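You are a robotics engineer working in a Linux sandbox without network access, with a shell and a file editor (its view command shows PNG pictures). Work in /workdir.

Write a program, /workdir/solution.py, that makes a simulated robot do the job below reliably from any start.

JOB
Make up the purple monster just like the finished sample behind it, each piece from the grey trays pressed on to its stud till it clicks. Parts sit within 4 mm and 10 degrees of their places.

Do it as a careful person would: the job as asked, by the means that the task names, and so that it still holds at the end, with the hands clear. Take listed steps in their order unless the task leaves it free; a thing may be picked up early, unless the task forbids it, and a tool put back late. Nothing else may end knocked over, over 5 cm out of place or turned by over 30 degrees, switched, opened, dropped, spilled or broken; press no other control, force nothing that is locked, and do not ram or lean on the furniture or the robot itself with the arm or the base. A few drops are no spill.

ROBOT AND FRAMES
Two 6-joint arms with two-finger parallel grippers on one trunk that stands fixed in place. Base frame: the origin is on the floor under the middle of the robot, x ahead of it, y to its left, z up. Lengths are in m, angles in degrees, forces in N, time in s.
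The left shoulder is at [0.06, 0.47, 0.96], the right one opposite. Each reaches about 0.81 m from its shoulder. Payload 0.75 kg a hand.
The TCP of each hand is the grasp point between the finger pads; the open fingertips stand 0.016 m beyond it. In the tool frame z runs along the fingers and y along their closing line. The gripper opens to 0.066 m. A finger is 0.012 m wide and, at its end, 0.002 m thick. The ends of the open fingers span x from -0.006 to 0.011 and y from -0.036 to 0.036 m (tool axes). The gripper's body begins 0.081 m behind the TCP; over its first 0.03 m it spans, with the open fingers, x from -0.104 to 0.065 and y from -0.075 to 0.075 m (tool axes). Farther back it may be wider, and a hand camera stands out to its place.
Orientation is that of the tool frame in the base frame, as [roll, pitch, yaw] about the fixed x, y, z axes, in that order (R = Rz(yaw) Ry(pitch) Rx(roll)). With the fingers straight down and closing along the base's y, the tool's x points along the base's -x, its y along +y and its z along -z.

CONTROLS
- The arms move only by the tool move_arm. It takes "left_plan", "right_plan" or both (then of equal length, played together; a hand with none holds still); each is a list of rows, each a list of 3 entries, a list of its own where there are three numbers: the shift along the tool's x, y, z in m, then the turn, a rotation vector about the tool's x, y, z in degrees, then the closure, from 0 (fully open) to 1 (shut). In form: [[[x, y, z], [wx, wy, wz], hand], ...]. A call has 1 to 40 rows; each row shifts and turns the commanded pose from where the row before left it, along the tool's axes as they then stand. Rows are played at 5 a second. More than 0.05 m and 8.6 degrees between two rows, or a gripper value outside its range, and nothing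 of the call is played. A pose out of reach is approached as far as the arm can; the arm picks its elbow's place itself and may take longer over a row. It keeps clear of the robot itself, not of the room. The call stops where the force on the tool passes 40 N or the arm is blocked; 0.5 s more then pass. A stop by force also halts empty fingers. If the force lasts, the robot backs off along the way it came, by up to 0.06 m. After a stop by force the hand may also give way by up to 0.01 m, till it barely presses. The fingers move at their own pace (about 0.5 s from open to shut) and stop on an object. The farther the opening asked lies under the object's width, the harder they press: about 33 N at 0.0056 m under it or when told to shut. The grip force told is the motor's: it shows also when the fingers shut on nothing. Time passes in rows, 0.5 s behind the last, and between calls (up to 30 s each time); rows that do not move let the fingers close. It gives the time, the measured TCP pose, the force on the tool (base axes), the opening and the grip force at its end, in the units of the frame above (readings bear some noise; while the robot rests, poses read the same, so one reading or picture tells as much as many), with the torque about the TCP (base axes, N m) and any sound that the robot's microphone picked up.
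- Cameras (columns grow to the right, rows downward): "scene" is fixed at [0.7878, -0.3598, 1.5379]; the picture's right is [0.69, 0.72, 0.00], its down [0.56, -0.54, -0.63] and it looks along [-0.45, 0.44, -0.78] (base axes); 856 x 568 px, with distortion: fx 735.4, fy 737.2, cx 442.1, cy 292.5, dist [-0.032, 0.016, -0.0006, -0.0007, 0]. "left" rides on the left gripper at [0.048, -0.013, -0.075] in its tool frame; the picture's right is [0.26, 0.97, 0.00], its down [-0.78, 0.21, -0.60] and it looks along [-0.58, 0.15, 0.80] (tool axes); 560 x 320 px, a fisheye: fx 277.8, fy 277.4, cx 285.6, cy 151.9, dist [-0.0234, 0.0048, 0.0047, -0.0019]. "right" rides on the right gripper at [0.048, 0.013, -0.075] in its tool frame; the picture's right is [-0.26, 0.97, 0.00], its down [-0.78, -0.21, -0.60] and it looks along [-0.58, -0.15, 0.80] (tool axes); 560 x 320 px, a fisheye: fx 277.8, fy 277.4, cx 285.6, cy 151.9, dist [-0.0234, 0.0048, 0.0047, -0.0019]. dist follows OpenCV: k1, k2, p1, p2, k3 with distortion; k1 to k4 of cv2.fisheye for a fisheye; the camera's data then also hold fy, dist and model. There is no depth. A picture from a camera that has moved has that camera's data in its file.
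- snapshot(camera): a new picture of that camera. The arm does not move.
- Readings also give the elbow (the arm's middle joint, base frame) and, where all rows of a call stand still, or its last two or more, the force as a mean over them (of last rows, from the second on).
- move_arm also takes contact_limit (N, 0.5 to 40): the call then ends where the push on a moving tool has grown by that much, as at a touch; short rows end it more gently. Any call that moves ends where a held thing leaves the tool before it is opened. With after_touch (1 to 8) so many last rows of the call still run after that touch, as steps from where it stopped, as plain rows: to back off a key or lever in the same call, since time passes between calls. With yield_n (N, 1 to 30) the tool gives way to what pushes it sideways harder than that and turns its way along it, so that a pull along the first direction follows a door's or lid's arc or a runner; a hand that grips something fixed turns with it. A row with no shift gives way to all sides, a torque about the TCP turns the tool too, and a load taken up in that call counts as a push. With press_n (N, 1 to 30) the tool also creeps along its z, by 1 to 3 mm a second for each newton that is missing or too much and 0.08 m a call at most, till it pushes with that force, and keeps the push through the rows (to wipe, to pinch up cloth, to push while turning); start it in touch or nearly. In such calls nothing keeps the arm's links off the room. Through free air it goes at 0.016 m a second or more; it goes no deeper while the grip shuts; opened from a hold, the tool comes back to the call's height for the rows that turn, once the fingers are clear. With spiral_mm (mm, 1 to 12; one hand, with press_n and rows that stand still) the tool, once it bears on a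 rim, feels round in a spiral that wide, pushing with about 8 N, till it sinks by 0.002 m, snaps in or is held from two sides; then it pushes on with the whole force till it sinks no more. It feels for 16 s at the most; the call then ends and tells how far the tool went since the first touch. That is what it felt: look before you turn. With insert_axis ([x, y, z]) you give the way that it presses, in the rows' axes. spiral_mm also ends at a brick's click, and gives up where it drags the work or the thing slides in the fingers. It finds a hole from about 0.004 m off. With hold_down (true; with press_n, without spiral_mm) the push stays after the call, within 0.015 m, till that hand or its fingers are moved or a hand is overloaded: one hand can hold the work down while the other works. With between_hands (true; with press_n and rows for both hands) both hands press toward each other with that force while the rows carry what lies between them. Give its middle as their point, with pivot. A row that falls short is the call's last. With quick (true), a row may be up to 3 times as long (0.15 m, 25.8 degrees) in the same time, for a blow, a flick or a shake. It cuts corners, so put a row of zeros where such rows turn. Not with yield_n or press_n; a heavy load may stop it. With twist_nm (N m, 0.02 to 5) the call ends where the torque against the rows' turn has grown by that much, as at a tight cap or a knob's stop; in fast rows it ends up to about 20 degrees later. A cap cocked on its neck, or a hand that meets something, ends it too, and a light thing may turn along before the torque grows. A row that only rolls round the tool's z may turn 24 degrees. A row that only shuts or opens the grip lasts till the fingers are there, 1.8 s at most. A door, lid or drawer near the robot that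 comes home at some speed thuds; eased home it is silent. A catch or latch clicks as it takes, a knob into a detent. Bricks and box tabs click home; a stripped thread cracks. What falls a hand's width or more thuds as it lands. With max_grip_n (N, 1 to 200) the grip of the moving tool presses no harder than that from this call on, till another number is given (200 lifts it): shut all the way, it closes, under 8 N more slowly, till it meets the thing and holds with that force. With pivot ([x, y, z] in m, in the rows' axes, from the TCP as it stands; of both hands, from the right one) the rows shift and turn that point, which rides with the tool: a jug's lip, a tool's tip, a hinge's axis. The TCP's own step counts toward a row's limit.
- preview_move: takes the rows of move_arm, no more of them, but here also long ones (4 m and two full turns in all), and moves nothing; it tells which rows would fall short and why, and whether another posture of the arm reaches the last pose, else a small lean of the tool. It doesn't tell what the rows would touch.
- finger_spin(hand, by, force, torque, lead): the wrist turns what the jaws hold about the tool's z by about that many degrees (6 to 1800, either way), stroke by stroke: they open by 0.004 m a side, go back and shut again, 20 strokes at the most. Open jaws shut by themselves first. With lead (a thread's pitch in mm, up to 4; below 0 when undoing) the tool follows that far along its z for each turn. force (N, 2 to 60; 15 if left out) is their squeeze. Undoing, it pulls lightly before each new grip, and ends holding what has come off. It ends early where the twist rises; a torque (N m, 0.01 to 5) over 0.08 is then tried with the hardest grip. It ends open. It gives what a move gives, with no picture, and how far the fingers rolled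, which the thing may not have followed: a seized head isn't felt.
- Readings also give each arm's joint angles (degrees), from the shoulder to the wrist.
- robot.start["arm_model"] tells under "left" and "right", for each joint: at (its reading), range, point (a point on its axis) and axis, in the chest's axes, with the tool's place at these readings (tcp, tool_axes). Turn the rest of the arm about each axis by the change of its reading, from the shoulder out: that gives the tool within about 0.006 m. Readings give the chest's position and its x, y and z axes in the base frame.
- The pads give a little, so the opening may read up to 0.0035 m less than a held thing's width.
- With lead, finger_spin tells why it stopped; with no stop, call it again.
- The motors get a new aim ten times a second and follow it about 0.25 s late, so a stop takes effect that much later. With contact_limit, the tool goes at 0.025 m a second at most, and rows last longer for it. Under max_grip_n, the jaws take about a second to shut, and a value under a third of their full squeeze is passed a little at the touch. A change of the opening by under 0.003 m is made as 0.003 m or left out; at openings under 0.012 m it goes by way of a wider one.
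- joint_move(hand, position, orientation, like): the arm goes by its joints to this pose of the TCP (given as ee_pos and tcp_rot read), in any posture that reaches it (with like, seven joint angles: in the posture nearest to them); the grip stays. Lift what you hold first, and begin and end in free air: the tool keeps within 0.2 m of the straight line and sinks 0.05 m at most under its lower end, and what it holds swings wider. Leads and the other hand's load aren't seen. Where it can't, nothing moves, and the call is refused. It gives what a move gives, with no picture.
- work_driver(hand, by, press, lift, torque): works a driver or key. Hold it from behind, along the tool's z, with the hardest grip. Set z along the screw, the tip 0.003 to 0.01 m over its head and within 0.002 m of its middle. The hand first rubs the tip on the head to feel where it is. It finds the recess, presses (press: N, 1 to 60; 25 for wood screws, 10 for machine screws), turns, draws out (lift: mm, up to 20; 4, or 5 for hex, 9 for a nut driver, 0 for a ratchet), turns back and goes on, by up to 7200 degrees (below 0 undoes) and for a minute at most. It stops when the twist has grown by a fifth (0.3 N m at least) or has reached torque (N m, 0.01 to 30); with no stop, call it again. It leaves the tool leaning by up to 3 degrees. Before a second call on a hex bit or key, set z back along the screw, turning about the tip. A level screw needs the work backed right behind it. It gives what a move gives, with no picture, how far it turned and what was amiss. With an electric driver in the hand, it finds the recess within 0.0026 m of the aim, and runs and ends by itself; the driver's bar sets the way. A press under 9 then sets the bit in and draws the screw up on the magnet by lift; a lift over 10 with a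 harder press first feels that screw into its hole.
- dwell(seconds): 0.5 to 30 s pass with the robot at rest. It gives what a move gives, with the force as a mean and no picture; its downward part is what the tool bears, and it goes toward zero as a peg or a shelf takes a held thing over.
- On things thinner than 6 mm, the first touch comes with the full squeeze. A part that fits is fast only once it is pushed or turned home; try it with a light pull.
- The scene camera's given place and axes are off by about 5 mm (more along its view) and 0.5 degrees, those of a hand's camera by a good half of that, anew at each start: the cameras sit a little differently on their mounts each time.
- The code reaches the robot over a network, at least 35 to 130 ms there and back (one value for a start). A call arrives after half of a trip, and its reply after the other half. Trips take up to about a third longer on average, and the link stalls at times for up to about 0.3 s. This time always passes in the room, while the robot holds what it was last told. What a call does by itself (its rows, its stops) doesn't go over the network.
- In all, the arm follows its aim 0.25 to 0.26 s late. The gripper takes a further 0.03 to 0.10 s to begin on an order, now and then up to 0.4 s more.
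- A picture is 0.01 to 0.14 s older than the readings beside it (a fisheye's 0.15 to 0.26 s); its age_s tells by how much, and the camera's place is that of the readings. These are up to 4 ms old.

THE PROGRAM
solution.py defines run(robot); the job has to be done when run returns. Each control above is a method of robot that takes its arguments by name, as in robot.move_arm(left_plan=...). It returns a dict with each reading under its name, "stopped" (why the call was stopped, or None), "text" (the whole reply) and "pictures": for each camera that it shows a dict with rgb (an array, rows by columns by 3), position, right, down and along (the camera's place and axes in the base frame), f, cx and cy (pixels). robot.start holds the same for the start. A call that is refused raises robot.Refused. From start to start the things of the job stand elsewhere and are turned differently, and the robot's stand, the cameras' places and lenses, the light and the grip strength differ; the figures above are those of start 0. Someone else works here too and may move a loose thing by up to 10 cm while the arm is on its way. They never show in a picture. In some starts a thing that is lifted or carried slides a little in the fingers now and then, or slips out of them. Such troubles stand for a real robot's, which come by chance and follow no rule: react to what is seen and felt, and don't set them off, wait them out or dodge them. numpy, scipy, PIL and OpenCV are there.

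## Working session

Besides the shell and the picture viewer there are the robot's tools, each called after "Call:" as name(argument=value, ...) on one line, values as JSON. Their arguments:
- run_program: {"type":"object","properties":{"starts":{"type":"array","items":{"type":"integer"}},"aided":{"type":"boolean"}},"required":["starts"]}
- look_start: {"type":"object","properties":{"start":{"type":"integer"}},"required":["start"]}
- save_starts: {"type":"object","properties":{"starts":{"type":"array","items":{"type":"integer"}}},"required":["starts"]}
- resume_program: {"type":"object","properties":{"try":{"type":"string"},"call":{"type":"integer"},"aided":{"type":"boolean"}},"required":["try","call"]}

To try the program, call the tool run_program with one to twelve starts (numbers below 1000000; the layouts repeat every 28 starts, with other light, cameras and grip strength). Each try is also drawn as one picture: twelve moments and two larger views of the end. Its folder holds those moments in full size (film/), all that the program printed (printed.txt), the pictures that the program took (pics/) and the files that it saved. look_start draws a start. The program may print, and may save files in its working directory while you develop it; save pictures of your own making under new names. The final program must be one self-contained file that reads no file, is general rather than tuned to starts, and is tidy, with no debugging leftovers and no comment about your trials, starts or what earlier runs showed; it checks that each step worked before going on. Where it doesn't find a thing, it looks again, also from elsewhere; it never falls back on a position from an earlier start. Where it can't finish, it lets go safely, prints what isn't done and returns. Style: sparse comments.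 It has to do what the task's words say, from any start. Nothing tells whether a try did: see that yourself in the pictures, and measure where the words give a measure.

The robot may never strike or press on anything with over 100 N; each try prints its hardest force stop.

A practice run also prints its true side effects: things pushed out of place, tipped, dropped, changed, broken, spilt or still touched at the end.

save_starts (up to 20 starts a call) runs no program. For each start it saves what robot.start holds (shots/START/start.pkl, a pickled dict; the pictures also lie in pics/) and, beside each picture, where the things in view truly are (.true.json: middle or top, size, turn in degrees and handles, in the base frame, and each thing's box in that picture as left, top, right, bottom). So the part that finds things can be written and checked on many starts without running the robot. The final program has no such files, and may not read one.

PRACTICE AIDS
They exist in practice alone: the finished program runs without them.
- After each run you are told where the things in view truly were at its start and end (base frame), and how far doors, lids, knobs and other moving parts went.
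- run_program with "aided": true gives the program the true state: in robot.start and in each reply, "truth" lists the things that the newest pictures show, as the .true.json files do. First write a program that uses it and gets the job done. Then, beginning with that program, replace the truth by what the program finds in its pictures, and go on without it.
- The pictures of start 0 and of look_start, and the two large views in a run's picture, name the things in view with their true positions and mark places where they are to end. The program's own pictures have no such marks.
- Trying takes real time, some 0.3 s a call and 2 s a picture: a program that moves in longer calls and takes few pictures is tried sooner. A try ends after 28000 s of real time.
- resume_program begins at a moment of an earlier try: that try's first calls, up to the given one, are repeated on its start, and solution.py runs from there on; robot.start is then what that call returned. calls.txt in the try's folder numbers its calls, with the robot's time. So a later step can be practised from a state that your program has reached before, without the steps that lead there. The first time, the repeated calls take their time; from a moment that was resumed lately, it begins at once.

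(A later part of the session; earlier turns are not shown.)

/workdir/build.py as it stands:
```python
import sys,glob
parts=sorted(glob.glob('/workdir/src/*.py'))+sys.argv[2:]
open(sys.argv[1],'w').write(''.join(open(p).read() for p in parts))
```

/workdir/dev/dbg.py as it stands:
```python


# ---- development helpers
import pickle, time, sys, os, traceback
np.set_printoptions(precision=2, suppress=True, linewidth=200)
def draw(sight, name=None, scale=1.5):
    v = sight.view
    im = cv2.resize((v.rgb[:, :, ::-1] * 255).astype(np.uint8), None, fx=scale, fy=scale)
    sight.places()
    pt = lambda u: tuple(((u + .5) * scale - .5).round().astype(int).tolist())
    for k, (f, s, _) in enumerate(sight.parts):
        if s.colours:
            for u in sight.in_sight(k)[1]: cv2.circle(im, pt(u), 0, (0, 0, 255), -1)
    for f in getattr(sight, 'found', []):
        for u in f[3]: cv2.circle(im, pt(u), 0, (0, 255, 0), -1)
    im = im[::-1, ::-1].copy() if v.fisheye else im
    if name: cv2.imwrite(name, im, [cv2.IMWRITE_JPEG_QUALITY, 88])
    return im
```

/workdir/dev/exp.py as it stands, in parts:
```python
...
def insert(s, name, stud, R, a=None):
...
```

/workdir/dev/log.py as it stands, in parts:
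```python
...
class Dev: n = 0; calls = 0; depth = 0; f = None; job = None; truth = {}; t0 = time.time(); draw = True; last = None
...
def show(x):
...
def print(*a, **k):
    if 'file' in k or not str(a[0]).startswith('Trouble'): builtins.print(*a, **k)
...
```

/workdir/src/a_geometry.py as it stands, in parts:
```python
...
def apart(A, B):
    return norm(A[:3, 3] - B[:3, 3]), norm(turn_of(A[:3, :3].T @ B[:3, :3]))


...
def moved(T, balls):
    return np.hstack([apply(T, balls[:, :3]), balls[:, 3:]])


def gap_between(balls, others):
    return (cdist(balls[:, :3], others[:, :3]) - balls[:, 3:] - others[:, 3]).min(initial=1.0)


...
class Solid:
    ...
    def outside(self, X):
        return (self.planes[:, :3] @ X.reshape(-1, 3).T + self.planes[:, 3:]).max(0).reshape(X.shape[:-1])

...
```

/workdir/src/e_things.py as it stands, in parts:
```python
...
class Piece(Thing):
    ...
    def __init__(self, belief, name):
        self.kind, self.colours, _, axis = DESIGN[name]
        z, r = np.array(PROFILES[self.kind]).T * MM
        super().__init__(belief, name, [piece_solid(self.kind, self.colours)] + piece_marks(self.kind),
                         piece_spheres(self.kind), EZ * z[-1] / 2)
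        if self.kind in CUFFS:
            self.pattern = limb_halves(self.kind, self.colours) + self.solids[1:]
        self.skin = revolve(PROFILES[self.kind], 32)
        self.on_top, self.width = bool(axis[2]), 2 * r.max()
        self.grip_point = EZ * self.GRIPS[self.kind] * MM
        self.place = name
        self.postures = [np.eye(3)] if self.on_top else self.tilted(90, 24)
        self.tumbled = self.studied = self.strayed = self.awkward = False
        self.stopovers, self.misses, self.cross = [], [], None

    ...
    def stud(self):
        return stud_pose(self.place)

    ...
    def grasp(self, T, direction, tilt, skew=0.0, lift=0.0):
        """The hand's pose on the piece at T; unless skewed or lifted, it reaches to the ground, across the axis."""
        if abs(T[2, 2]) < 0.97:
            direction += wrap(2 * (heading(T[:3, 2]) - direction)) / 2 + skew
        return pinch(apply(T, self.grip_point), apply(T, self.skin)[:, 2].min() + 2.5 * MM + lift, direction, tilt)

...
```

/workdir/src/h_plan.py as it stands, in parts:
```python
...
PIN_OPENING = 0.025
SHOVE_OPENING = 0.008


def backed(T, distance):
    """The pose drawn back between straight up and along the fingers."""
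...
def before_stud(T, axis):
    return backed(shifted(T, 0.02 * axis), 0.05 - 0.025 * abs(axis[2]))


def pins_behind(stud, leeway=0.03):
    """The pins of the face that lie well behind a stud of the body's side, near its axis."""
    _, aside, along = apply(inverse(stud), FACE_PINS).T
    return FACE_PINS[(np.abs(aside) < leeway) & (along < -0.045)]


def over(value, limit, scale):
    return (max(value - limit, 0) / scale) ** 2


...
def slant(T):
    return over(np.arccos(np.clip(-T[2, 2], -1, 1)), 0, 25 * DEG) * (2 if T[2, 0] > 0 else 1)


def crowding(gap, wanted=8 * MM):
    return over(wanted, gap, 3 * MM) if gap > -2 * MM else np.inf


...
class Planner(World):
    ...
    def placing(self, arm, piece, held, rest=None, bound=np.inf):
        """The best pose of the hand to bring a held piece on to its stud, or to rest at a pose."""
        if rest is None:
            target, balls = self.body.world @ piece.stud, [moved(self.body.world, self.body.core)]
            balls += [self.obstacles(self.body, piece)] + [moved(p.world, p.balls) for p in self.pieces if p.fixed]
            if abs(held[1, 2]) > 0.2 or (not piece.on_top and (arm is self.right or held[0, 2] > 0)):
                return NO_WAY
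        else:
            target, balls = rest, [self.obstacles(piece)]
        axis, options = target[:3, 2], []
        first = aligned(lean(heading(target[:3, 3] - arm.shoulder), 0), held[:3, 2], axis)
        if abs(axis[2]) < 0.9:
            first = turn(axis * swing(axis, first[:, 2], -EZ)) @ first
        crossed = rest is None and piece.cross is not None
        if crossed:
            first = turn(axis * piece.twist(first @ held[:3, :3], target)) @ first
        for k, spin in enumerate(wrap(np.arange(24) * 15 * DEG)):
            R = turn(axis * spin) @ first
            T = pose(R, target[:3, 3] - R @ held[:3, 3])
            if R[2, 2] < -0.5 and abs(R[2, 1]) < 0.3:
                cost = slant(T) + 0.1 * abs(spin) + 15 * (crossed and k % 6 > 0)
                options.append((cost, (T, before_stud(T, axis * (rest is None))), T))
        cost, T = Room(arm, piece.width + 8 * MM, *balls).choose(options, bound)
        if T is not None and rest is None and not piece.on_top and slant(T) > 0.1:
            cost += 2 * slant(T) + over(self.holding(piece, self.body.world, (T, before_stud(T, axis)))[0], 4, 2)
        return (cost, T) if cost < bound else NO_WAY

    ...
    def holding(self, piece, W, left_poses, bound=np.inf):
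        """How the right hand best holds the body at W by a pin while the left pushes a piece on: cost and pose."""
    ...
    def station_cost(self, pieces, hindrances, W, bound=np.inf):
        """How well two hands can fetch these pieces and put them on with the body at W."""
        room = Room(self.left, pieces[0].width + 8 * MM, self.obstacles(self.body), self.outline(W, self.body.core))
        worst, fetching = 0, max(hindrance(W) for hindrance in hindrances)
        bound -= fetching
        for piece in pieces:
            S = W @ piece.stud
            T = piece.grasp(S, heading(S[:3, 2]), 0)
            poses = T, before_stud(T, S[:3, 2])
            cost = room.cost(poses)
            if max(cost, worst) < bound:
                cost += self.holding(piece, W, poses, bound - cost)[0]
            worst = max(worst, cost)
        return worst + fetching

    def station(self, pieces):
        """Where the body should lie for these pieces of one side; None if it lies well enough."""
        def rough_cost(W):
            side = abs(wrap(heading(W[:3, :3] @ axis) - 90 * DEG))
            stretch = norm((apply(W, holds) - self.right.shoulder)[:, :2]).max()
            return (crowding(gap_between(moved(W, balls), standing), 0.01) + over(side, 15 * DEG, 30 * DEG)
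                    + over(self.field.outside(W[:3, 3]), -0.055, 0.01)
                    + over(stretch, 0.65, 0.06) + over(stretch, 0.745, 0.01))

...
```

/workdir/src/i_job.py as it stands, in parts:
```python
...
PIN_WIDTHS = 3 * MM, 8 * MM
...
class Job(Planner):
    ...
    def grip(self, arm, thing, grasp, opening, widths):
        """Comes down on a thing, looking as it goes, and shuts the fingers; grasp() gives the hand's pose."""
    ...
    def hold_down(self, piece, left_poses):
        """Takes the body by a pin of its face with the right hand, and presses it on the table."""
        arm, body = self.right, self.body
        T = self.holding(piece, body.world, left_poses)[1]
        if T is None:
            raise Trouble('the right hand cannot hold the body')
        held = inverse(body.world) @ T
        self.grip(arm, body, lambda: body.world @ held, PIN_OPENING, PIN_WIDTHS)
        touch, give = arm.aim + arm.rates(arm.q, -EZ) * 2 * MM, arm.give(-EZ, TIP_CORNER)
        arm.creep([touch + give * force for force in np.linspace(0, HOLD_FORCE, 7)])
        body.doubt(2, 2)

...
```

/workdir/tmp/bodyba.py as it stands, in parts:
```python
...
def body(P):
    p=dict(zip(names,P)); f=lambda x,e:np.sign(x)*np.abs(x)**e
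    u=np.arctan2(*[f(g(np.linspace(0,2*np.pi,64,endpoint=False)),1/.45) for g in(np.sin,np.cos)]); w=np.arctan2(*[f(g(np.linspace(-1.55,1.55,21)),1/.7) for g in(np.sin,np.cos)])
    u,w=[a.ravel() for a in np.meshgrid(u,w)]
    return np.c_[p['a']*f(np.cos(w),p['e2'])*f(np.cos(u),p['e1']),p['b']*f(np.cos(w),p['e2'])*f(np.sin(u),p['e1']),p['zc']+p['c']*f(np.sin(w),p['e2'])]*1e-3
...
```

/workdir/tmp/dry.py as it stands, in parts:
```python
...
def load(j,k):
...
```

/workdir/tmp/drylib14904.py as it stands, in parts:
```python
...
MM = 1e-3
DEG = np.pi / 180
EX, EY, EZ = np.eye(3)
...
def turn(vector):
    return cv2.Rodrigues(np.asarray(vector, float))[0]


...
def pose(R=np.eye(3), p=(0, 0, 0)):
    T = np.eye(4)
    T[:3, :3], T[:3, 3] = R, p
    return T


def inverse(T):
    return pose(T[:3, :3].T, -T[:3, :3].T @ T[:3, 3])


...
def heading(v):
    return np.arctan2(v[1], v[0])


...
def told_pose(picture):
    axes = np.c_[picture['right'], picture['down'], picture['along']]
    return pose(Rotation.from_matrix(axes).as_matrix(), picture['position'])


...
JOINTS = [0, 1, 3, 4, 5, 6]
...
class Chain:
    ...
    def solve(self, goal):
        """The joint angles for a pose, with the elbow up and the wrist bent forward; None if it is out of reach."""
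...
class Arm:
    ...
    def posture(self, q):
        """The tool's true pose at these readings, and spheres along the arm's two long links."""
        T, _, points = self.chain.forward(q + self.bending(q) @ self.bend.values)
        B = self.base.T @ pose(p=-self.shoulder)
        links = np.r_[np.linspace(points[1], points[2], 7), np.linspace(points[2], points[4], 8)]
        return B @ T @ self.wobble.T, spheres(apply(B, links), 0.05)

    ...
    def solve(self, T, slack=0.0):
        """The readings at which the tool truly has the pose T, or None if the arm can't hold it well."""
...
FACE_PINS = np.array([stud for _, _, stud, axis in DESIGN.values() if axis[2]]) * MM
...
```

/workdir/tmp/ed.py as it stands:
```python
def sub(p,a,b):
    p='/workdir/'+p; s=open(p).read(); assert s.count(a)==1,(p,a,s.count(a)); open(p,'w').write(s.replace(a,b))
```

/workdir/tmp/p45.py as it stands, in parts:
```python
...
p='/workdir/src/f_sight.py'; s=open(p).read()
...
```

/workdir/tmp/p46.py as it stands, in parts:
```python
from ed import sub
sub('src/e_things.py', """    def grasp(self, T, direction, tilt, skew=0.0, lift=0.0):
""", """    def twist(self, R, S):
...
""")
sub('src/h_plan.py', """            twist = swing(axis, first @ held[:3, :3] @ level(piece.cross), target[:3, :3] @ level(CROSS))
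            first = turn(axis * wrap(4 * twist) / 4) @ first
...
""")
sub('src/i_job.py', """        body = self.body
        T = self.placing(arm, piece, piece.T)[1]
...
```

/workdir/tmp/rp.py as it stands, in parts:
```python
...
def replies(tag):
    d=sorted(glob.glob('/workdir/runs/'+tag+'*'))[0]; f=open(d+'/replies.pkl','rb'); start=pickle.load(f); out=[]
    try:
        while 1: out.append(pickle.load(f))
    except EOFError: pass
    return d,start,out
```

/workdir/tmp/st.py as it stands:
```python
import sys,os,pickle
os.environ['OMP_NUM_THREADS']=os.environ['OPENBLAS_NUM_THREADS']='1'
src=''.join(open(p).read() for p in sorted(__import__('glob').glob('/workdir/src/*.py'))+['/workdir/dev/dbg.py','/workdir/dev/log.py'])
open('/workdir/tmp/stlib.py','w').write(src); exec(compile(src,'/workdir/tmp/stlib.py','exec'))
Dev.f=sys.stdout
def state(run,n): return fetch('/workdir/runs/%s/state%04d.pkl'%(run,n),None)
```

```bash
cd /workdir/tmp && cat > r152.py <<'E'
from st import *
j=state('056_start152',334); p=[p for p in j.pieces if p.name=='second ear'][0]
Dev.f=open('/dev/null','w')
print(show(j.body.world), pins_behind(p.stud)/MM, pins_behind(p.stud,.05)/MM, p.stud[:3,3]/MM, FACE_PINS/MM)
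rng=np.random.default_rng(0); W0=j.body.T.copy()
for k in range(60):
    W=pose(turn(EZ*rng.uniform(-20,20)*DEG)@W0[:3,:3],W0[:3,3]+np.r_[rng.uniform(-.012,.02),rng.uniform(-.02,.03),0])
    j.body.T=W; p.awkward=False
    c=j.station_cost([p],[lambda W:0],W)
    S=W@p.stud; out=[]
    for tilt in (0,5,-5,7.5):
        T=p.grasp(S,heading(S[:3,2]),tilt*DEG)
        for poses in [(T,before_stud(T,S[:3,2]))]:
            out.append(j.holding(p,W,poses)[0])
    if np.isfinite(c): print(show(W),'%.1f'%c,np.round(out,1))
E
python r152.py
```

```text
<449 189 750 h51 t0> [[  0.    5.6  45. ]
 [  0.   40.8  45. ]
 [-34.1  29.6  44.6]] [[  0.    5.6  45. ]
 [  0.   40.8  45. ]
 [-34.1  29.6  44.6]] [58.7 35.5 20.7] [[-19.05 -42.6   45.  ]
 [ 19.05 -42.6   45.  ]
 [  0.     5.6   45.  ]
 [  0.    40.8   45.  ]
 [-34.1   29.6   44.6 ]
 [ 34.1   29.6   44.6 ]]
<445 171 750 h57 t0> 0.7 [0.6 1.9 0.6 2.2]
<460 196 750 h55 t0> 1.6 [1.5 1.5 1.5 1.5]
<463 169 750 h69 t0> 0.8 [0.6 1.7 0.6 2.3]
<438 206 750 h65 t0> 2.4 [2.3 2.3 2.3 2.3]
<450 171 750 h43 t0> 1.8 [1.7 1.7 1.1 1.7]
<458 202 750 h70 t0> 1.7 [1.6 1.6 1.6 2.6]
<449 176 750 h59 t0> 0.7 [0.6 2.1 0.6 2.1]
<453 185 750 h60 t0> 0.7 [0.6 1.8 0.6 1.8]
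<455 185 750 h45 t0> 1.7 [1.6 1.6 1.6 2.8]
<447 189 750 h55 t0> 0.8 [0.8 1.7 0.8 1.8]
<444 200 750 h67 t0> 1.8 [1.7 1.7 1.7 1.7]
<465 172 750 h41 t0> 1.8 [1.8 1.8 1.8 2.8]
<441 192 750 h45 t0> 2.4 [2.4 2.4 2.4 3.5]
<444 172 750 h63 t0> 0.7 [0.6 1.8 0.4 2.3]
<443 174 750 h47 t0> 1.4 [1.3 2.  1.3 2. ]
<446 203 750 h54 t0> 1.6 [1.5 1.5 1.5 1.5]
<467 187 750 h39 t0> 3.5 [3.5 3.5 3.5 3.5]
<467 194 750 h49 t0> 3.5 [3.5 3.5 3.5 3.5]
<451 207 750 h69 t0> 1.6 [1.5 1.5 1.5 1.7]
<440 206 750 h68 t0> 1.9 [1.8 1.8 1.8 1.8]
<468 170 750 h68 t0> 0.7 [0.6 1.7 0.6 2.3]
<452 181 750 h64 t0> 0.7 [0.6 1.7 0.6 2. ]
<466 182 750 h63 t0> 0.8 [0.7 1.7 0.7 1.8]
<460 170 750 h32 t0> 1.7 [1.7 2.8 1.7 2.8]
<463 172 750 h34 t0> 1.8 [1.8 6.4 1.8 inf]
<445 181 750 h54 t0> 0.8 [0.7 1.8 0.7 2. ]
<444 175 750 h67 t0> 0.7 [0.6 1.7 0.6 2.2]
<455 197 750 h43 t0> 3.5 [3.4 3.4 3.4 3.4]
<454 184 750 h64 t0> 0.7 [0.6 1.7 0.6 1.9]
<448 197 750 h70 t0> 0.9 [0.8 1.6 0.8 2.1]
<464 176 750 h55 t0> 0.7 [0.7 1.7 0.7 1.8]
<466 171 750 h47 t0> 1.1 [1.  1.7 1.  2.4]
<450 211 750 h64 t0> 3.6 [3.6 3.6 3.6 3.6]
<448 173 750 h32 t0> 1.7 [1.7 2.8 1.7 2.8]
<445 204 750 h57 t0> 1.6 [1.6 1.6 1.6 1.6]
<441 212 750 h69 t0> 1.7 [1.6 1.6 1.6 1.6]
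<449 191 750 h34 t0> 3.5 [3.5 3.5 3.5 3.5]
<453 186 750 h66 t0> 0.7 [0.6 1.6 0.6 1.9]
<447 178 750 h71 t0> 0.8 [0.7 1.7 0.7 2. ]
<466 207 750 h70 t0> 3.6 [3.5 3.5 3.5 3.5]
```

```bash
cd /workdir && ls runs/055_start152/pics | wc -l; ls runs/055_start152/pics | sed -n 1,12p; ls runs/055_start152/pics | tail -4; cat runs/055_start152/pics/$(ls runs/055_start152/pics | grep json | tail -1); cat src/g_world.py
```

```text
588
000_left.json
000_left.png
000_right.json
000_right.png
000_scene.json
000_scene.png
006_left.json
006_left.png
010_left.json
010_left.png
012_left.json
012_left.png
996_left.json
996_left.png
998_left.json
998_left.png
{"position": [0.3933, 0.2335, 0.919], "right": [0.2978, 0.9527, -0.0593], "down": [0.6711, -0.1648, 0.7228], "along": [0.6789, -0.2551, -0.6885], "f": 277.8, "cx": 285.6, "cy": 151.9, "fy": 277.4, "dist": [-0.0234, 0.0048, 0.0047, -0.0019], "model": "fisheye", "age_s": 0.223}

# ---------------------------------------------------------------- world

BODY_TOP = 0.0428
FACE_PINS = np.array([stud for _, _, stud, axis in DESIGN.values() if axis[2]]) * MM
# The front of the deck that the arms stand on, with room for a hand that is aimed deeper than it goes.
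DECK = np.r_[spheres(corners([160], range(-640, 641, 20), (775, 805, 835)), 0.022),
             spheres(corners((100, 30), range(-640, 641, 40), [815]), 0.045)]


class World:
    """What the robot knows of the table, kept up to date by the hands' cameras."""

    def __init__(self, robot):
        self.belief = Belief()
        self.arms = self.left, self.right = [Arm(robot, self.belief, side) for side in ('left', 'right')]
        self.left.other, self.right.other = self.right, self.left
        self.body, self.sample = Body(self.belief), Sample(self.belief)
        self.trays = [Tray(self.belief), Tray(self.belief)]
        self.pieces = [Piece(self.belief, name) for name in DESIGN]
        self.things = [self.body, self.sample] + self.trays + self.pieces
        self.field, self.backdrop = None, np.zeros((0, 4))
        self.seen = set()
        for arm in self.arms:
            self.sight(arm, arm.view_of(robot.start)).seat_camera()

    def fence(self):
        """The table is known to be there, and free of other things, between the trays and the body."""
        outline = np.concatenate([apply(thing.world, thing.solids[0].points) for thing in self.trays + [self.body]])
        ring = outline[ConvexHull(outline[:, :2]).vertices] * [1, 1, 0]
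        self.field = Solid(np.r_[ring, ring + 2 * EZ])
        X = corners(range(0, 900, 3), range(-700, 900, 25), [1000 * TABLE_Z]).reshape(300, -1, 3)
        inside = self.field.outside(X) < 0
        far = np.where(inside, X[..., 0], 0).max(0)
        edge = np.c_[maximum_filter1d(far, 5), X[0, :, 1:]][far > 0]
        rows = (0.055, 0.025, 0.025), (0.11, 0.025, 0.045), (0.27, 0.1, 0.1)
        self.backdrop = np.concatenate([spheres(edge + [back, 0, up], radius) for back, up, radius in rows])

    def unfence(self, piece, room):
        """Where a piece lies, there is some room around it."""
        self.backdrop = self.backdrop[norm(self.backdrop[:, :3] - piece.middle) > self.backdrop[:, 3] + room]

    def ground(self, X):
        on_tray = np.any([tray.beyond(X) < 0 for tray in self.trays if tray.known], 0)
        return np.where(on_tray, TRAY_Z, TABLE_Z)

    def obstacles(self, *without):
        """Spheres of all that stands on the table, but for these things and what they bear."""
        things = [t for t in self.things if t.known and t not in without and t.parent not in self.arms + list(without)]
        return np.concatenate([DECK, self.backdrop] + [moved(thing.world, thing.balls) for thing in things])

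    def sight(self, arm, view):
        parts = [(thing, solid, pose()) for thing in self.things if not thing.missing for solid in thing.solids]
        parts += [(hand, solid, pose(p=offset)) for hand in self.arms for solid, offset in hand_parts(hand.width)]
        return Sight(view, arm.camera, parts + [(arm.other, solid, pose()) for solid in HOUSING])

    def unload(self, arm):
        """Notes that what a hand holds stays where it is from now on."""
        thing, arm.load = arm.load, None
        if thing is self.body:
            W = thing.world
            thing.put(pose(turn(EZ * heading(W[:3, 0])), [*W[:2, 3], TABLE_Z]), spread(6 * EZ, 3 * (EX + EY)))
        elif thing and arm.clicked:
            self.body.take_on(thing)
        elif thing:
            thing.hang_on(None)
            thing.loosen(spread(2, 1))

    def check_load(self, arm):
        piece = arm.load
        if isinstance(piece, Piece) and arm.width < piece.width - 6 * MM:
            piece.drop()
            arm.load = None
            for twin in self.pieces:
                if twin.colours == piece.colours and not twin.fixed:
                    twin.tumble()
            raise Trouble(f'the {piece.name} slipped out')

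    def look(self, arm, *needed):
        """Takes a picture and goes by it; the needed things have to be about where they were."""
        self.check_load(arm)
        view = arm.look()
        self.sight(arm, view).refine([arm])
        before = [thing.world for thing in needed]
        for thing in self.things:
            thing.doubt(0.15, 0.2)
        self.settle(arm, view, self.things)
        for thing in self.things:
            if thing.known and thing.lost:
                self.spot(arm, view, thing, thing.middle, 0.13)
        self.read_crosses(arm, view)
        for thing, T in zip(needed, before):
            if thing.missing or np.any(np.greater(apart(T, thing.world), (0.02, 25 * DEG))):
                raise Trouble(f'the {thing.name} is not where it was')
        return view

    def read_crosses(self, arm, view):
        for piece in self.pieces:
            if piece.kind == 'button' and not piece.missing:
                cross = self.sight(arm, view).stitches(piece)
                piece.cross = piece.cross if cross is None else cross

    def mistaken(self, thing):
        """Whether a loose piece seems to be just where another piece or a pin of the face is."""
        if thing.parent or not isinstance(thing, Piece):
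            return False
        others = [(p.middle, p.width) for p in self.pieces if p is not thing and not p.missing]
        others += [(X + 4 * MM * EZ, 0.013) for X in apply(self.body.world, FACE_PINS) if not self.body.lost]
        return any(norm(X - thing.middle) < 0.3 * (width + thing.width) for X, width in others)

    def settle(self, arm, view, things):
        """Fits these things to a picture; loose ones that it does not show where they should be are lost."""
        sight, lens = self.sight(arm, view), arm.camera.world[:3, 3]
        things = [t for t in things if not t.missing and norm(t.middle - lens) < t.sight_range(lens)]
        saved = self.belief.save()
        scores = {thing: sight.capture(thing) for thing in things}
        sight.refine([arm] + [t for t in things if scores[t] is not None or t.parent or t is self.body])
        shares = {thing: sight.agreement(thing) for thing in things}
        self.seen = {thing for thing in things if shares[thing] and max(shares[thing]) > 0.4}
        wrong = [t for t in things if (shares[t] and t.refuted_by(shares[t])) or self.mistaken(t)]
        if wrong:
            self.belief.restore(saved)
            for thing in wrong:
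                thing.lost = not thing.parent
                thing.false_places.append(thing.middle)
            self.settle(arm, view, [thing for thing in things if thing not in wrong])

    def spot(self, arm, view, thing, centre, reach):
        """Searches a picture for a missing thing around a point; tells whether it was found."""
        def unlikely(X):
            cost = 0.5 * norm((X - centre)[..., :2]) * thing.known
            if isinstance(thing, Piece):
                cost += (self.ground(X) < TRAY_Z) * (0.05 if self.field else 9)
                cost += (self.field.outside(X) > 0.02) * (0.12 if thing.strayed else 9) if self.field else 0
            return cost + sum(0.06 * (norm((X - p)[..., :2]) < 0.012) for p in thing.false_places[-4:])

        def off_body(X):
            X = apply(inverse(self.body.world), X)[..., :2]
            at_pin = norm(X[..., None, :] - FACE_PINS[:, :2]).min(-1) < 0.011
            return 0.15 + 9.0 * (at_pin | np.any(np.abs(X) > [0.055, 0.07], -1))

        sight, lens = self.sight(arm, view), arm.camera.world[:3, 3]
        if norm((centre - lens)[:2]) > thing.sight_range(lens) + reach - 0.1:
            return False
        levels, finds = [(TRAY_Z if isinstance(thing, Piece) else TABLE_Z, unlikely)], []
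        if isinstance(thing, Piece) and thing.tumbled and not self.body.missing:
            levels.append((TABLE_Z + BODY_TOP, off_body))
        for floor, penalty in levels:
            point = sight.locate(thing, np.r_[centre[:2], floor + thing.height(thing.postures[0])], reach, penalty)[2]
            score, R, point = sight.locate(thing, point, 6 * thing.cell, penalty)
            if score > thing.enough:
                height = (self.ground(point) if floor == TRAY_Z else floor) + thing.height(R)
                point = lens + (point - lens) * (height - lens[2]) / (point[2] - lens[2])
                finds.append((score, pose(R, point - R @ thing.anchor)))
        for _, T in sorted(finds, key=first_item, reverse=True):
            saved = self.belief.save()
            thing.found_at(T)
            self.settle(arm, view, [thing])
            if thing in self.seen:
                return True
            self.belief.restore(saved)
        return False

    def read_sample(self, arm, view):
        """Gives pieces that differ only in colour the places that they have on the sample."""
        def shows(place, piece):
            tip = apply(Sample.MONSTER @ stud_pose(place), 1.7 * piece.anchor)
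            point = apply(inverse(arm.camera.world) @ self.sample.world, tip)
            return sample(view.mask(piece.colours[-1]), view.project(point) + NEARBY).mean()

        for a, b in combinations(self.pieces, 2):
            if a.kind == b.kind and a.colours != b.colours:
                if shows(a.place, b) + shows(b.place, a) > shows(a.place, a) + shows(b.place, b) + 0.4:
                    a.place, b.place = b.place, a.place

    def misfit(self, piece):
        """Where a piece's socket is in the frame of its stud."""
        return (inverse(self.body.world @ piece.stud) @ piece.world)[:3, 3]
```

```bash
cd /workdir/tmp && cat > r152b.py <<'E'
from st import *
import json,glob
from PIL import Image
j=state('056_start152',334); p=[p for p in j.pieces if p.name=='second ear'][0]
Dev.f=open('/dev/null','w')
st=pickle.load(open('/workdir/runs/056_start152/replies.pkl','rb'))
arm=j.left
q0=np.radians(st['left_joint angles'])[JOINTS]
R=Rotation.from_euler('xyz', st['left_tcp_rot'], degrees=True).as_matrix()
mount=inverse(pose(R,st['left_ee_pos']))@told_pose(st['pictures']['left'])
tm={int(l.split()[0]):float(l.split()[1]) for l in open('/workdir/runs/055_start152/calls.txt') if l.split()[0].isdigit()}
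for f in sorted(glob.glob('/workdir/runs/055_start152/pics/*_left.json'),key=lambda f:int(os.path.basename(f).split('_')[0])):
    n=int(os.path.basename(f).split('_')[0])
    if not 290<n<480: continue
    d=json.load(open(f)); T=told_pose(d)@inverse(mount); q=arm.chain.solve(T); W=arm.posture(q)[0]
    print(n,tm[n],show(W),np.round(W[:3,2],2))
E
python r152b.py
```

```text
292 616.4 <465 192 851 h-56 t0> [-0. -0. -1.]
294 620.1 <464 192 838 h-56 t0> [-0. -0. -1.]
302 636.2 <457 194 860 h5 t0> [ 0. -0. -1.]
305 643.9 <489 594 831 h-5 t0> [ 0.01 -0.   -1.  ]
307 651.2 <488 593 797 h-6 t0> [ 0. -0. -1.]
312 661.4 <487 592 812 h-6 t0> [-0. -0. -1.]
314 666.3 <543 248 831 h44 t0> [ 0.   -0.01 -1.  ]
326 696.1 <539 245 784 h45 t1> [ 0.02  0.01 -1.  ]
331 704.6 <534 243 777 h45 t0> [ 0.01  0.01 -1.  ]
346 748.5 <524 240 821 h46 t1> [-0.01  0.   -1.  ]
355 766.1 <450 189 850 h-50 t0> [-0. -0. -1.]
357 776.9 <451 187 838 h-50 t0> [-0. -0. -1.]
366 791.2 <454 209 860 h5 t0> [-0.    0.01 -1.  ]
390 851.8 <474 32 829 h-46 t20> [ 0.24 -0.25 -0.94]
392 855.2 <467 5 834 h14 t20> [ 0.34  0.07 -0.94]
394 858.0 <494 23 822 h-93 t20> [-0.02 -0.34 -0.94]
396 861.6 <495 16 799 h-94 t20> [-0.02 -0.34 -0.94]
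404 878.1 <495 20 810 h-94 t20> [-0.03 -0.34 -0.94]
408 887.0 <535 470 810 h91 t20> [ 0.01  0.34 -0.94]
415 900.4 <535 471 813 h90 t20> [ 0.    0.33 -0.94]
417 907.6 <520 477 828 h1 t10> [ 0.17 -0.   -0.99]
419 912.5 <542 450 826 h106 t20> [-0.1   0.33 -0.94]
421 915.4 <538 476 828 h-89 t0> [-0. -0. -1.]
423 917.7 <539 475 796 h-87 t0> [-0. -0. -1.]
430 935.9 <537 475 809 h-87 t1> [-0.01 -0.   -1.  ]
432 937.9 <396 287 824 h108 t5> [-0.03  0.09 -1.  ]
437 945.9 <551 587 810 h1 t6> [ 0.1  0.  -1. ]
443 956.8 <551 583 814 h1 t5> [ 0.09 -0.   -1.  ]
445 964.4 <528 582 872 h-2 t0> [-0. -0. -1.]
448 970.6 <524 579 820 h13 t20> [ 0.33  0.08 -0.94]
450 974.6 <560 567 833 h118 t10> [-0.07  0.16 -0.98]
452 977.3 <554 585 825 h1 t0> [-0.  0. -1.]
454 980.3 <555 585 798 h0 t0> [ 0. -0. -1.]
461 994.6 <554 583 809 h-0 t0> [ 0. -0. -1.]
463 998.9 <395 286 826 h107 t5> [-0.03  0.08 -1.  ]
469 1011.5 <506 480 809 h0 t5> [ 0.09 -0.   -1.  ]
475 1025.3 <505 479 816 h0 t5> [ 0.08 -0.   -1.  ]
477 1029.2 <482 477 873 h2 t1> [-0.02 -0.   -1.  ]
479 1032.8 <493 479 828 h1 t10> [ 0.17  0.   -0.99]
```

```bash
cd /workdir/tmp && cat > r152c.py <<'E'
from st import *
j=state('056_start152',334); p=[p for p in j.pieces if p.name=='second ear'][0]
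Dev.f=open('/dev/null','w')
for x,y,h in product((.452,.456),(.205,.209,.213),(105,108)):
    W=pose(turn(EZ*h*DEG),[x,y,.75]); j.body.T=W; p.awkward=False
    c=j.station_cost([p],[lambda W:0],W)
    S=W@p.stud; out=[]
    for tilt in (0,5,-5,7.5):
        T=p.grasp(S,heading(S[:3,2]),tilt*DEG); t=time.process_time()
        c2,H=j.holding(p,W,(T,before_stud(T,S[:3,2]))); out.append(c2); dt=time.process_time()-t
        if tilt==0: H0=H
    st=j.station([p])
    print(show(W),'%.1f'%c,np.round(out,1),show(H0) if H0 is not None else '', show(st) if st is not None else None, '%.2f'%dt)
E
python r152c.py
```

```text
<452 205 750 h105 t0> 2.5 [2.1 2.7 1.7 3.2] <428 157 814 h60 t52> None 0.02
<452 205 750 h108 t0> 3.1 [2.7 2.7 1.7 5.6] <433 153 813 h79 t58> None 0.02
<452 209 750 h105 t0> 2.4 [2.  2.6 1.6 3.1] <428 161 814 h60 t52> None 0.02
<452 209 750 h108 t0> 3.1 [2.6 2.6 1.6 5.4] <433 157 813 h80 t58> None 0.02
<452 213 750 h105 t0> 2.4 [2.  inf 1.6 inf] <428 165 814 h60 t52> None 0.01
<452 213 750 h108 t0> 3.9 [3.4 inf 1.6 inf] <430 164 814 h60 t52> None 0.01
<456 205 750 h105 t0> 2.5 [2.1 2.6 1.7 3.4] <432 157 814 h59 t52> None 0.02
<456 205 750 h108 t0> 3.1 [2.6 2.6 1.7 5.8] <436 153 813 h79 t58> None 0.02
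<456 209 750 h105 t0> 2.4 [2.  inf 1.6 inf] <432 161 814 h59 t52> None 0.01
<456 209 750 h108 t0> 4.3 [3.8 inf 1.6 inf] <434 160 814 h59 t52> None 0.02
<456 213 750 h105 t0> 2.3 [1.9 inf 1.5 inf] <432 165 814 h60 t52> None 0.02
<456 213 750 h108 t0> 4.1 [3.6 inf 1.5 inf] <434 164 814 h59 t52> None 0.02
```

```bash
cd /workdir && grep -n "RESTING_TILTS" -A3 src/a_geometry.py | head; cat tmp/dry6.py; python - <<'E'
import sys; sys.path.insert(0,'tmp')
from ed import sub
sub('src/h_plan.py', "not piece.on_top and slant(T) > 0.1:", "not piece.on_top and slant(T) > 0.02:")
sub('src/h_plan.py', """            T = piece.grasp(S, heading(S[:3, 2]), 0)
            poses = T, before_stud(T, S[:3, 2])
""", """            T = piece.grasp(S, heading(S[:3, 2]), EAR_TILT if piece.kind == 'ear' and not piece.awkward else 0)
            poses = T, before_stud(T, S[:3, 2])
""")
sub('src/h_plan.py', "SHOVE_OPENING = 0.008\n", "SHOVE_OPENING = 0.008\n# An ear lies aslant, so the hand that takes it upright leans when it puts it on.\nEAR_TILT = 6 * DEG\n")
sub('src/h_plan.py', """            return (crowding(gap_between(moved(W, balls), standing), 0.01) + over(side, 15 * DEG, 30 * DEG)
                    + over(self.field.outside(W[:3, 3]), -0.055, 0.01)
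""", """            failures = sum(np.all(np.less(apart(W, V), (0.015, 12 * DEG))) for V in pieces[0].failed_holds)
            return (crowding(gap_between(moved(W, balls), standing), 0.01) + over(side, 15 * DEG, 30 * DEG)
                    + over(self.field.outside(W[:3, 3]), -0.055, 0.01) + 5 * failures
""")
sub('src/i_job.py', """        arm, body = self.right, self.body
        T = self.holding(piece, body.world, left_poses)[1]
""", """        arm, body = self.right, self.body
        piece.failed_holds.append(body.world)
        T = self.holding(piece, body.world, left_poses)[1]
""")
sub('src/i_job.py', """        self.grip(arm, body, lambda: body.world @ held, PIN_OPENING, PIN_WIDTHS)
        touch,""", """        self.grip(arm, body, lambda: body.world @ held, PIN_OPENING, PIN_WIDTHS)
        piece.failed_holds.clear()
        touch,""")
sub('src/e_things.py', "self.stopovers, self.misses, self.cross = [], [], None", "self.stopovers, self.misses, self.failed_holds, self.cross = [], [], [], None")
E
diff -r src old/src14
```

```text
197:RESTING_TILTS = {'leg': [90], 'arm': [90], 'horn': [90, 0], 'ear': [90, 0], 'nose': [90, 0], 'button': [90, 0, 180],
198-                 'big eye': [90, 0, 45, 125], 'small eye': [90, 0, 45, 125]}
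199-
200-# The sample: each piece's kind and colours, and its stud on the body (mm; y toward the head, z up).
# far layouts with random arm errors; side pieces only
from dry import *
import io,contextlib,collections
for seed in map(int,sys.argv[1:]):
    k=seed%28; rng=np.random.default_rng(seed); t0=time.time()
    Dev.f=open(f'/workdir/tmp/dryF{seed}.txt','w'); Dev.calls=0; j=Job(Fake(k)); load(j,k); j.survey=lambda:None; j.inspect=lambda:[]
    for m in (j.right.base,j.right.bend,j.left.base,j.left.bend): m.step(rng.normal(size=len(m.index))*np.sqrt(np.diag(j.belief.P)[m.index])*float(os.environ.get('K',1)))
    for a in j.arms: a.bend.values[6:]*=0.8
    S=j.sides()
    if rng.random()<.5: S=S[4:6]+S[2:4]+S[:2]+S[6:]
    with contextlib.redirect_stdout(io.StringIO()): j.put_on(S)
    Dev.f.flush(); L=open(f'/workdir/tmp/dryF{seed}.txt').read()
    print(seed,k,[p.name for p in S if not p.fixed] or '','d%d thorough %d %.0fs'%(L.count('handle'),sum(p.awkward for p in S),time.time()-t0),dict(collections.Counter(l.split(None,1)[1].strip()[8:50] for l in L.splitlines() if 'TROUBLE' in l or 'Traceback' in l)) or '',flush=True)
diff -r src/e_things.py old/src14/e_things.py
158c158
<         self.stopovers, self.misses, self.failed_holds, self.cross = [], [], [], None
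---
>         self.stopovers, self.misses, self.cross = [], [], None
diff -r src/h_plan.py old/src14/h_plan.py
10,11d9
< # An ear lies aslant, so the hand that takes it upright leans when it puts it on.
< EAR_TILT = 6 * DEG
180c178
<         if T is not None and rest is None and not piece.on_top and slant(T) > 0.02:
---
>         if T is not None and rest is None and not piece.on_top and slant(T) > 0.1:
330c328
<             T = piece.grasp(S, heading(S[:3, 2]), EAR_TILT if piece.kind == 'ear' and not piece.awkward else 0)
---
>             T = piece.grasp(S, heading(S[:3, 2]), 0)
343d340
<             failures = sum(np.all(np.less(apart(W, V), (0.015, 12 * DEG))) for V in pieces[0].failed_holds)
345c342
<                     + over(self.field.outside(W[:3, 3]), -0.055, 0.01) + 5 * failures
---
>                     + over(self.field.outside(W[:3, 3]), -0.055, 0.01)
diff -r src/i_job.py old/src14/i_job.py
232d231
<         piece.failed_holds.append(body.world)
238d236
<         piece.failed_holds.clear()
```

```bash
cd /workdir && grep -h -B14 -E "hold_down (first|second) ear" runs/04[5-9]*/log.txt runs/05*/log.txt 2>/dev/null | grep -E "in hand|hold_down| pick " | cut -c1-130 | tail -90; grep -n "'ear'" src/a_geometry.py
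```

```text
 106  pick left first ear [1.58 0 0 0]
 117   in hand [14.44  0.23  2.83] [-1.   -0.    0.08] w 0.0227
 119   hold_down first ear [<514 228 775 h73 t5> <521 244 828 h73 t4>]
 338  pick left second ear [0.777 0 0 0]
 347   in hand [15.33  0.11  5.8 ] [-1.    0.    0.09] w 0.0228
 349   hold_down second ear [<467 269 778 h51 t6> <478 282 826 h51 t5>]
181:    'ear': [(.2, 5.9), (1, 8.2), (3, 11), (7.8, 12.4), (13, 12.6), (16.5, 11.8), (19.7, 10.4), (22.4, 8.4),
197:RESTING_TILTS = {'leg': [90], 'arm': [90], 'horn': [90, 0], 'ear': [90, 0], 'nose': [90, 0], 'button': [90, 0, 180],
208:    'first ear': ('ear', ('green',), (-58.7, 35.5, 20.7), -EX),
209:    'second ear': ('ear', ('green',), (58.7, 35.5, 20.7), EX),
```

```bash
cd /workdir && for f in $(ls -t runs/*/log.txt | head -70); do grep -h -E "in hand|hold_down| pick |studied" $f | grep -B3 -E "hold_down (first|second) ear" | grep -E "in hand|hold_down| pick " | tail -6 | cut -c1-110; done | awk '/pick/{g=$0} /in hand/{h=$0} /hold_down/{print g " | " h " | " $NF}' | sed 's/  */ /g' | cut -c1-150 | head -70
```

```text
 106 pick left first ear [1.58 0 0 0] | 117 in hand [14.44 0.23 2.83] [-1. -0. 0.08] w 0.0227 | t4>]
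 338 pick left second ear [0.777 0 0 0] | 347 in hand [15.33 0.11 5.8 ] [-1. 0. 0.09] w 0.0228 | t5>]
 209 pick left second ear [-0.763 0 0 0] | 218 in hand [15.1 -0.1 6.67] [-1. 0.01 0.09] w 0.0227 | t5>]
 519 pick left first ear [-0.837 0 0 0] | 530 in hand [14.57 0.06 4.74] [-1. 0. 0.09] w 0.0227 | t5>]
 195 pick left second ear [-0.774 0 0 0] | 207 in hand [15.08 -0.24 5.51] [-1. 0.01 0.08] w 0.0226 | t5>]
 394 pick left first ear [0.144 0 0 0] | 406 in hand [13.89 -0.32 4.16] [-1. 0.01 0.09] w 0.0226 | t5>]
 190 pick left second ear [-0.85 0.175 0 0] | 204 in hand [16.25 -0.16 6.31] [-0.98 0.01 0.21] w 0.0226 | t12>]
 450 pick left first ear [1.51 -0.262 0 0] | 464 in hand [14.62 0.02 12.79] [-0.97 0. -0.24] w 0.0228 | t14>]
 181 pick left first ear [0.83 0 0 0] | 190 in hand [15. -0.11 4.99] [-1. 0.01 0.09] w 0.0228 | t5>]
 424 pick left second ear [0.162 0 0 0] | 435 in hand [15.37 -0.05 3.21] [-1. 0.01 0.07] w 0.0228 | t4>]
 218 pick left second ear [-0.754 0 0 0] | 229 in hand [14.2 -0.24 5.32] [-1. 0.01 0.08] w 0.0226 | t4>]
 425 pick left first ear [0.118 0 0 0] | 436 in hand [15.77 -0.26 5.04] [-0.99 0.01 0.1 ] w 0.0226 | t6>]
 191 pick left second ear [-0.788 0.175 0 0] | 204 in hand [14.65 -0.15 5.06] [-0.98 0. 0.2 ] w 0.0226 | t11>]
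 467 pick left first ear [0.778 0 0 0] | 477 in hand [14.09 -0.13 4.97] [-0.99 0. 0.11] w 0.0226 | t6>]
 197 pick left second ear [0.0402 0 0 0] | 209 in hand [14.71 -0.28 4.86] [-1. 0.01 0.08] w 0.0227 | t4>]
 441 pick left first ear [0.76 0 0 0] | 451 in hand [15.17 -0.2 5.89] [-1. 0.01 0.09] w 0.0227 | t5>]
 189 pick left second ear [-0.809 0 0 0] | 200 in hand [14.18 -0.21 4.84] [-1. 0.01 0.07] w 0.0228 | t4>]
 385 pick left first ear [0.0216 0 0 0] | 398 in hand [15.26 -0.05 5.74] [-1. 0.01 0.08] w 0.0228 | t4>]
 113 pick left second ear [-0.775 0.175 0 0] | 126 in hand [16.74 -0.01 5.9 ] [-0.97 -0. 0.25] w 0.0229 | t14>]
 332 pick left first ear [-0.786 0.175 0 0] | 343 in hand [15.1 -0.27 5.42] [-0.97 0.01 0.23] w 0.0226 | t13>]
 83 pick left second ear [0.172 0 0 0] | 92 in hand [14.35 0.07 4.2 ] [-1. 0. 0.08] w 0.0226 | t4>]
 268 pick left first ear [0.129 0 0 0] | 281 in hand [13.61 -0.23 4.53] [-1. 0.01 0.07] w 0.0226 | t4>]
 88 pick left second ear [-0.0835 0 0 0] | 98 in hand [15.43 -0. 5.52] [-1. 0.01 0.07] w 0.0228 | t4>]
 300 pick left first ear [0.00941 0 0 0] | 314 in hand [15.51 0.17 2.86] [-1. -0.01 0.08] w 0.0228 | t5>]
 155 pick left second ear [0.803 0 0 0] | 164 in hand [14.29 0.15 3.35] [-1. -0. 0.08] w 0.0228 | t4>]
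 382 pick left first ear [0.00614 0.175 0 0] | 394 in hand [16.7 0.11 3.45] [-0.97 -0.01 0.25] w 0.0224 | t14>]
 114 pick left first ear [-0.0108 0 0 0] | 126 in hand [14.98 0.01 4.56] [-1. 0. 0.08] w 0.0228 | t5>]
 369 pick left second ear [-1.53 0 0 0] | 378 in hand [15.16 0.03 5.16] [-1. 0. 0.09] w 0.0228 | t5>]
 113 pick left first ear [0.775 0 0 0] | 125 in hand [15.17 0.28 1.08] [-1. -0. 0.1] w 0.0228 | t5>]
 364 pick left second ear [2.66 0 0 0] | 374 in hand [15.37 0.16 3.88] [-1. -0.01 0.09] w 0.0228 | t5>]
 90 pick left second ear [-0.109 0.175 0 0] | 100 in hand [16.08 -0.15 3.55] [-0.97 0.01 0.25] w 0.0227 | t14>]
 326 pick left first ear [-0.84 0 0 0] | 335 in hand [15.46 0.29 4.36] [-1. -0. 0.08] w 0.0227 | t5>]
 185 pick left first ear [1.59 0 0 0] | 194 in hand [15.11 -0.09 5.48] [-0.99 0. 0.11] w 0.0229 | t6>]
 411 pick left second ear [0.00631 0 0 0] | 420 in hand [14.97 -0.07 5.3 ] [-1. 0. 0.1] w 0.0229 | t6>]
 167 pick left first ear [-0.00856 0 0 0] | 176 in hand [15.13 -0.15 4.44] [-1. 0.01 0.1 ] w 0.0228 | t6>]
 423 pick left second ear [-1.54 0 0 0] | 433 in hand [14.57 -0.18 4.03] [-1. 0.01 0.1 ] w 0.0228 | t6>]
 86 pick left second ear [-0.0557 0 0 0] | 95 in hand [14.29 -0.22 4.12] [-1. 0.01 0.06] w 0.0227 | t3>]
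 302 pick left first ear [0.00979 0 0 0] | 314 in hand [15.07 -0.08 5.96] [-1. 0. 0.08] w 0.0227 | t4>]
 153 pick left first ear [0.806 0 0 0] | 162 in hand [15.16 -0.08 5.17] [-0.99 -0. 0.1 ] w 0.0228 | t6>]
 375 pick left second ear [-0.795 0 0 0] | 385 in hand [14.55 0.03 4.71] [-1. -0.01 0.09] w 0.0227 | t5>]
 87 pick left second ear [-0.0562 0 0 0] | 96 in hand [14.47 0.05 2.94] [-1. 0. 0.08] w 0.0227 | t4>]
 323 pick left first ear [-0.785 0 0 0] | 335 in hand [15.52 -0.18 6.25] [-0.99 0. 0.11] w 0.0227 | t6>]
 161 pick left first ear [1.59 0 0 0] | 170 in hand [14.56 -0.02 4.56] [-1. -0. 0.09] w 0.0229 | t5>]
 393 pick left second ear [-0.0217 0 0 0] | 402 in hand [15.35 -0.03 4.81] [-1. 0. 0.08] w 0.0229 | t5>]
 138 pick left first ear [1.54 0 0 0] | 147 in hand [15.15 0.03 4.6 ] [-1. -0. 0.08] w 0.0227 | t5>]
 369 pick left second ear [0.00188 0 0 0] | 381 in hand [13.67 0.02 3.97] [-1. 0. 0.08] w 0.0227 | t5>]
 86 pick left second ear [-0.0848 0 0 0] | 96 in hand [14.67 0.15 4.17] [-1. -0. 0.07] w 0.0226 | t4>]
 409 pick left first ear [-2.33 0 0 0] | 420 in hand [16.29 -0.11 4.9 ] [-0.99 0. 0.12] w 0.0228 | t6>]
 364 pick left second ear [-0.0277 0 0 0] | 374 in hand [14.94 -0.3 4.68] [-1. 0.02 0.07] w 0.0229 | t4>]
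 173 pick left first ear [-1.55 0 0 0] | 183 in hand [14.74 -0.08 4. ] [-1. 0.01 0.09] w 0.0227 | t5>]
 403 pick left second ear [-0.00687 0 0 0] | 414 in hand [14.08 -0.22 4.09] [-1. 0.01 0.07] w 0.0227 | t4>]
 84 pick left second ear [-0.015 0 0 0] | 93 in hand [15.24 0.02 5.41] [-1. -0. 0.08] w 0.0227 | t4>]
 98 pick left second ear [-0.0887 0 0 0] | 110 in hand [14.85 -0.09 5.97] [-1. 0.01 0.07] w 0.0226 | t4>]
 330 pick left first ear [0.0179 0 0 0] | 340 in hand [15.07 0.15 3.17] [-1. -0. 0.08] w 0.0226 | t5>]
 116 pick left second ear [1.55 0 0 0] | 125 in hand [14.35 0.23 2.64] [-1. -0. 0.09] w 0.0228 | t5>]
 368 pick left first ear [-1.54 0 0 0] | 380 in hand [14.2 0.08 3.48] [-1. 0. 0.08] w 0.0232 | t4>]
 156 pick left first ear [0.0078 0 0 0] | 165 in hand [15.67 0. 5.44] [-1. 0. 0.08] w 0.023 | t5>]
 380 pick left second ear [0.143 0 0 0] | 393 in hand [14.64 0.24 1.92] [-1. -0.01 0.09] w 0.0227 | t4>]
 110 pick left first ear [-1.6 0.175 0 0] | 121 in hand [14.47 -0.15 3.5 ] [-0.97 0.01 0.23] w 0.0227 | t13>]
 392 pick left second ear [-1.57 0 0 0] | 401 in hand [15.2 -0.09 6.03] [-1. 0. 0.09] w 0.0227 | t5>]
 144 pick left first ear [1.61 0 0 0] | 154 in hand [15.6 0.3 1.47] [-1. -0. 0.1] w 0.0221 | t6>]
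 364 pick left second ear [-0.796 0 0 0] | 375 in hand [15.25 0.06 4.29] [-1. 0.01 0.09] w 0.0228 | t5>]
 136 pick left first ear [0.801 0 0 0] | 145 in hand [15.43 0.17 3.56] [-1. 0. 0.08] w 0.0228 | t4>]
 392 pick left second ear [-1.56 0 0 0] | 402 in hand [15.5 -0.28 6.07] [-1. 0.02 0.05] w 0.0228 | t3>]
 109 pick left second ear [-0.775 0.175 0 0] | 121 in hand [16.49 0.12 4.9 ] [-0.97 -0.01 0.25] w 0.0227 | t14>]
 334 pick left first ear [-0.786 0.175 0 0] | 346 in hand [15.43 -0.25 5.72] [-0.97 0.01 0.24] w 0.0227 | t13>]
 131 pick left second ear [0.0296 0 0 0] | 142 in hand [13.49 0.21 0.59] [-1. 0. 0.06] w 0.0215 | t3>]
 329 pick left first ear [0.0856 0.175 0 0] | 340 in hand [14.67 -0.26 2.76] [-0.97 0.02 0.23] w 0.0228 | t13>]
 119 pick left second ear [0.0404 0.175 0 0] | 129 in hand [15.36 -0.31 3.79] [-0.97 0.02 0.24] w 0.0228 | t14>]
 334 pick left first ear [0.783 0 0 0] | 343 in hand [14.88 -0.11 4.49] [-1. 0. 0.09] w 0.0228 | t5>]
```

```bash
cd /workdir && python - <<'E'
import sys; sys.path.insert(0,'tmp')
from ed import sub
sub('src/h_plan.py', "not piece.on_top and slant(T) > 0.02:", "not piece.on_top and slant(T) > 0.1:")
sub('src/h_plan.py', "# An ear lies aslant, so the hand that takes it upright leans when it puts it on.", "# An ear sits aslant between the fingers, so the hand leans when it puts one on.")
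E
cd tmp && python r152c.py | tail -7; (timeout 500 python dry6.py 1 7 12 13 19 25 40 68 96 124 152 180 > d6a.txt 2>&1 &) ; timeout 500 python dry6.py 29 35 41 47 53 57 63 69 75 81 208 236 > d6b.txt 2>&1; sleep 20; cat d6a.txt d6b.txt
```

```text
1 1  d7 thorough 0 23s 
7 7  d4 thorough 0 24s 
12 12  d8 thorough 0 26s 
13 13  d4 thorough 0 18s 
19 19  d4 thorough 0 23s 
25 25  d5 thorough 0 44s 
40 12  d4 thorough 0 26s 
68 12  d10 thorough 1 36s 
96 12  d8 thorough 0 29s 
124 12  d5 thorough 0 25s 
152 12  d7 thorough 1 27s 
180 12  d6 thorough 0 24s 
29 1  d9 thorough 1 33s 
35 7  d4 thorough 0 26s 
41 13  d5 thorough 0 21s 
47 19  d5 thorough 0 27s 
53 25  d4 thorough 0 37s 
57 1  d5 thorough 0 21s 
63 7  d4 thorough 0 28s 
69 13  d5 thorough 0 20s 
75 19  d4 thorough 0 24s 
81 25  d5 thorough 0 37s 
208 12  d10 thorough 1 29s 
236 12  d7 thorough 0 26s 
Traceback (most recent call last):
  File "/workdir/tmp/r152c.py", line 12, in <module>
    st=j.station([p])
  File "/workdir/tmp/stlib.py", line 2360, in g
    r = f(self, *a, **k)
  File "/workdir/tmp/stlib.py", line 1823, in station
    costs = [rough_cost(W) + 3 * norm(W[:3, 3] - now[:3, 3]) for W in poses]
             ~~~~~~~~~~^^^
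  File "/workdir/tmp/stlib.py", line 1809, in rough_cost
    failures = sum(np.all(np.less(apart(W, V), (0.015, 12 * DEG))) for V in pieces[0].failed_holds)
                                                                            ^^^^^^^^^^^^^^^^^^^^^^
AttributeError: 'Piece' object has no attribute 'failed_holds'
```

```bash
cd /workdir/tmp && cat > r152d.py <<'E'
from st import *
j=state('056_start152',334); p=[p for p in j.pieces if p.name=='second ear'][0]
for q in j.pieces: q.failed_holds=[]
Dev.f=open('/dev/null','w')
for x,y,h in ((.456,.209,108),(.452,.205,105),(.449,.189,51)):
    W=pose(turn(EZ*h*DEG),[x,y,.75]); j.body.T=W; p.awkward=False; out=[]
    for n in range(3):
        p.failed_holds=[W]*n; st=j.station([p]); out.append(show(st) if st is not None else None)
    print(show(W),out)
E
python r152d.py; cd .. && python build.py solution.py && python -m py_compile solution.py && awk 'length>120' solution.py | wc -l
```

```text
<456 209 750 h108 t0> ['<440 200 750 h60 t0>', '<440 210 750 h105 t0>', '<440 210 750 h105 t0>']
<452 205 750 h105 t0> [None, None, '<440 200 750 h60 t0>']
<449 189 750 h51 t0> [None, None, '<440 200 750 h105 t0>']
0
```

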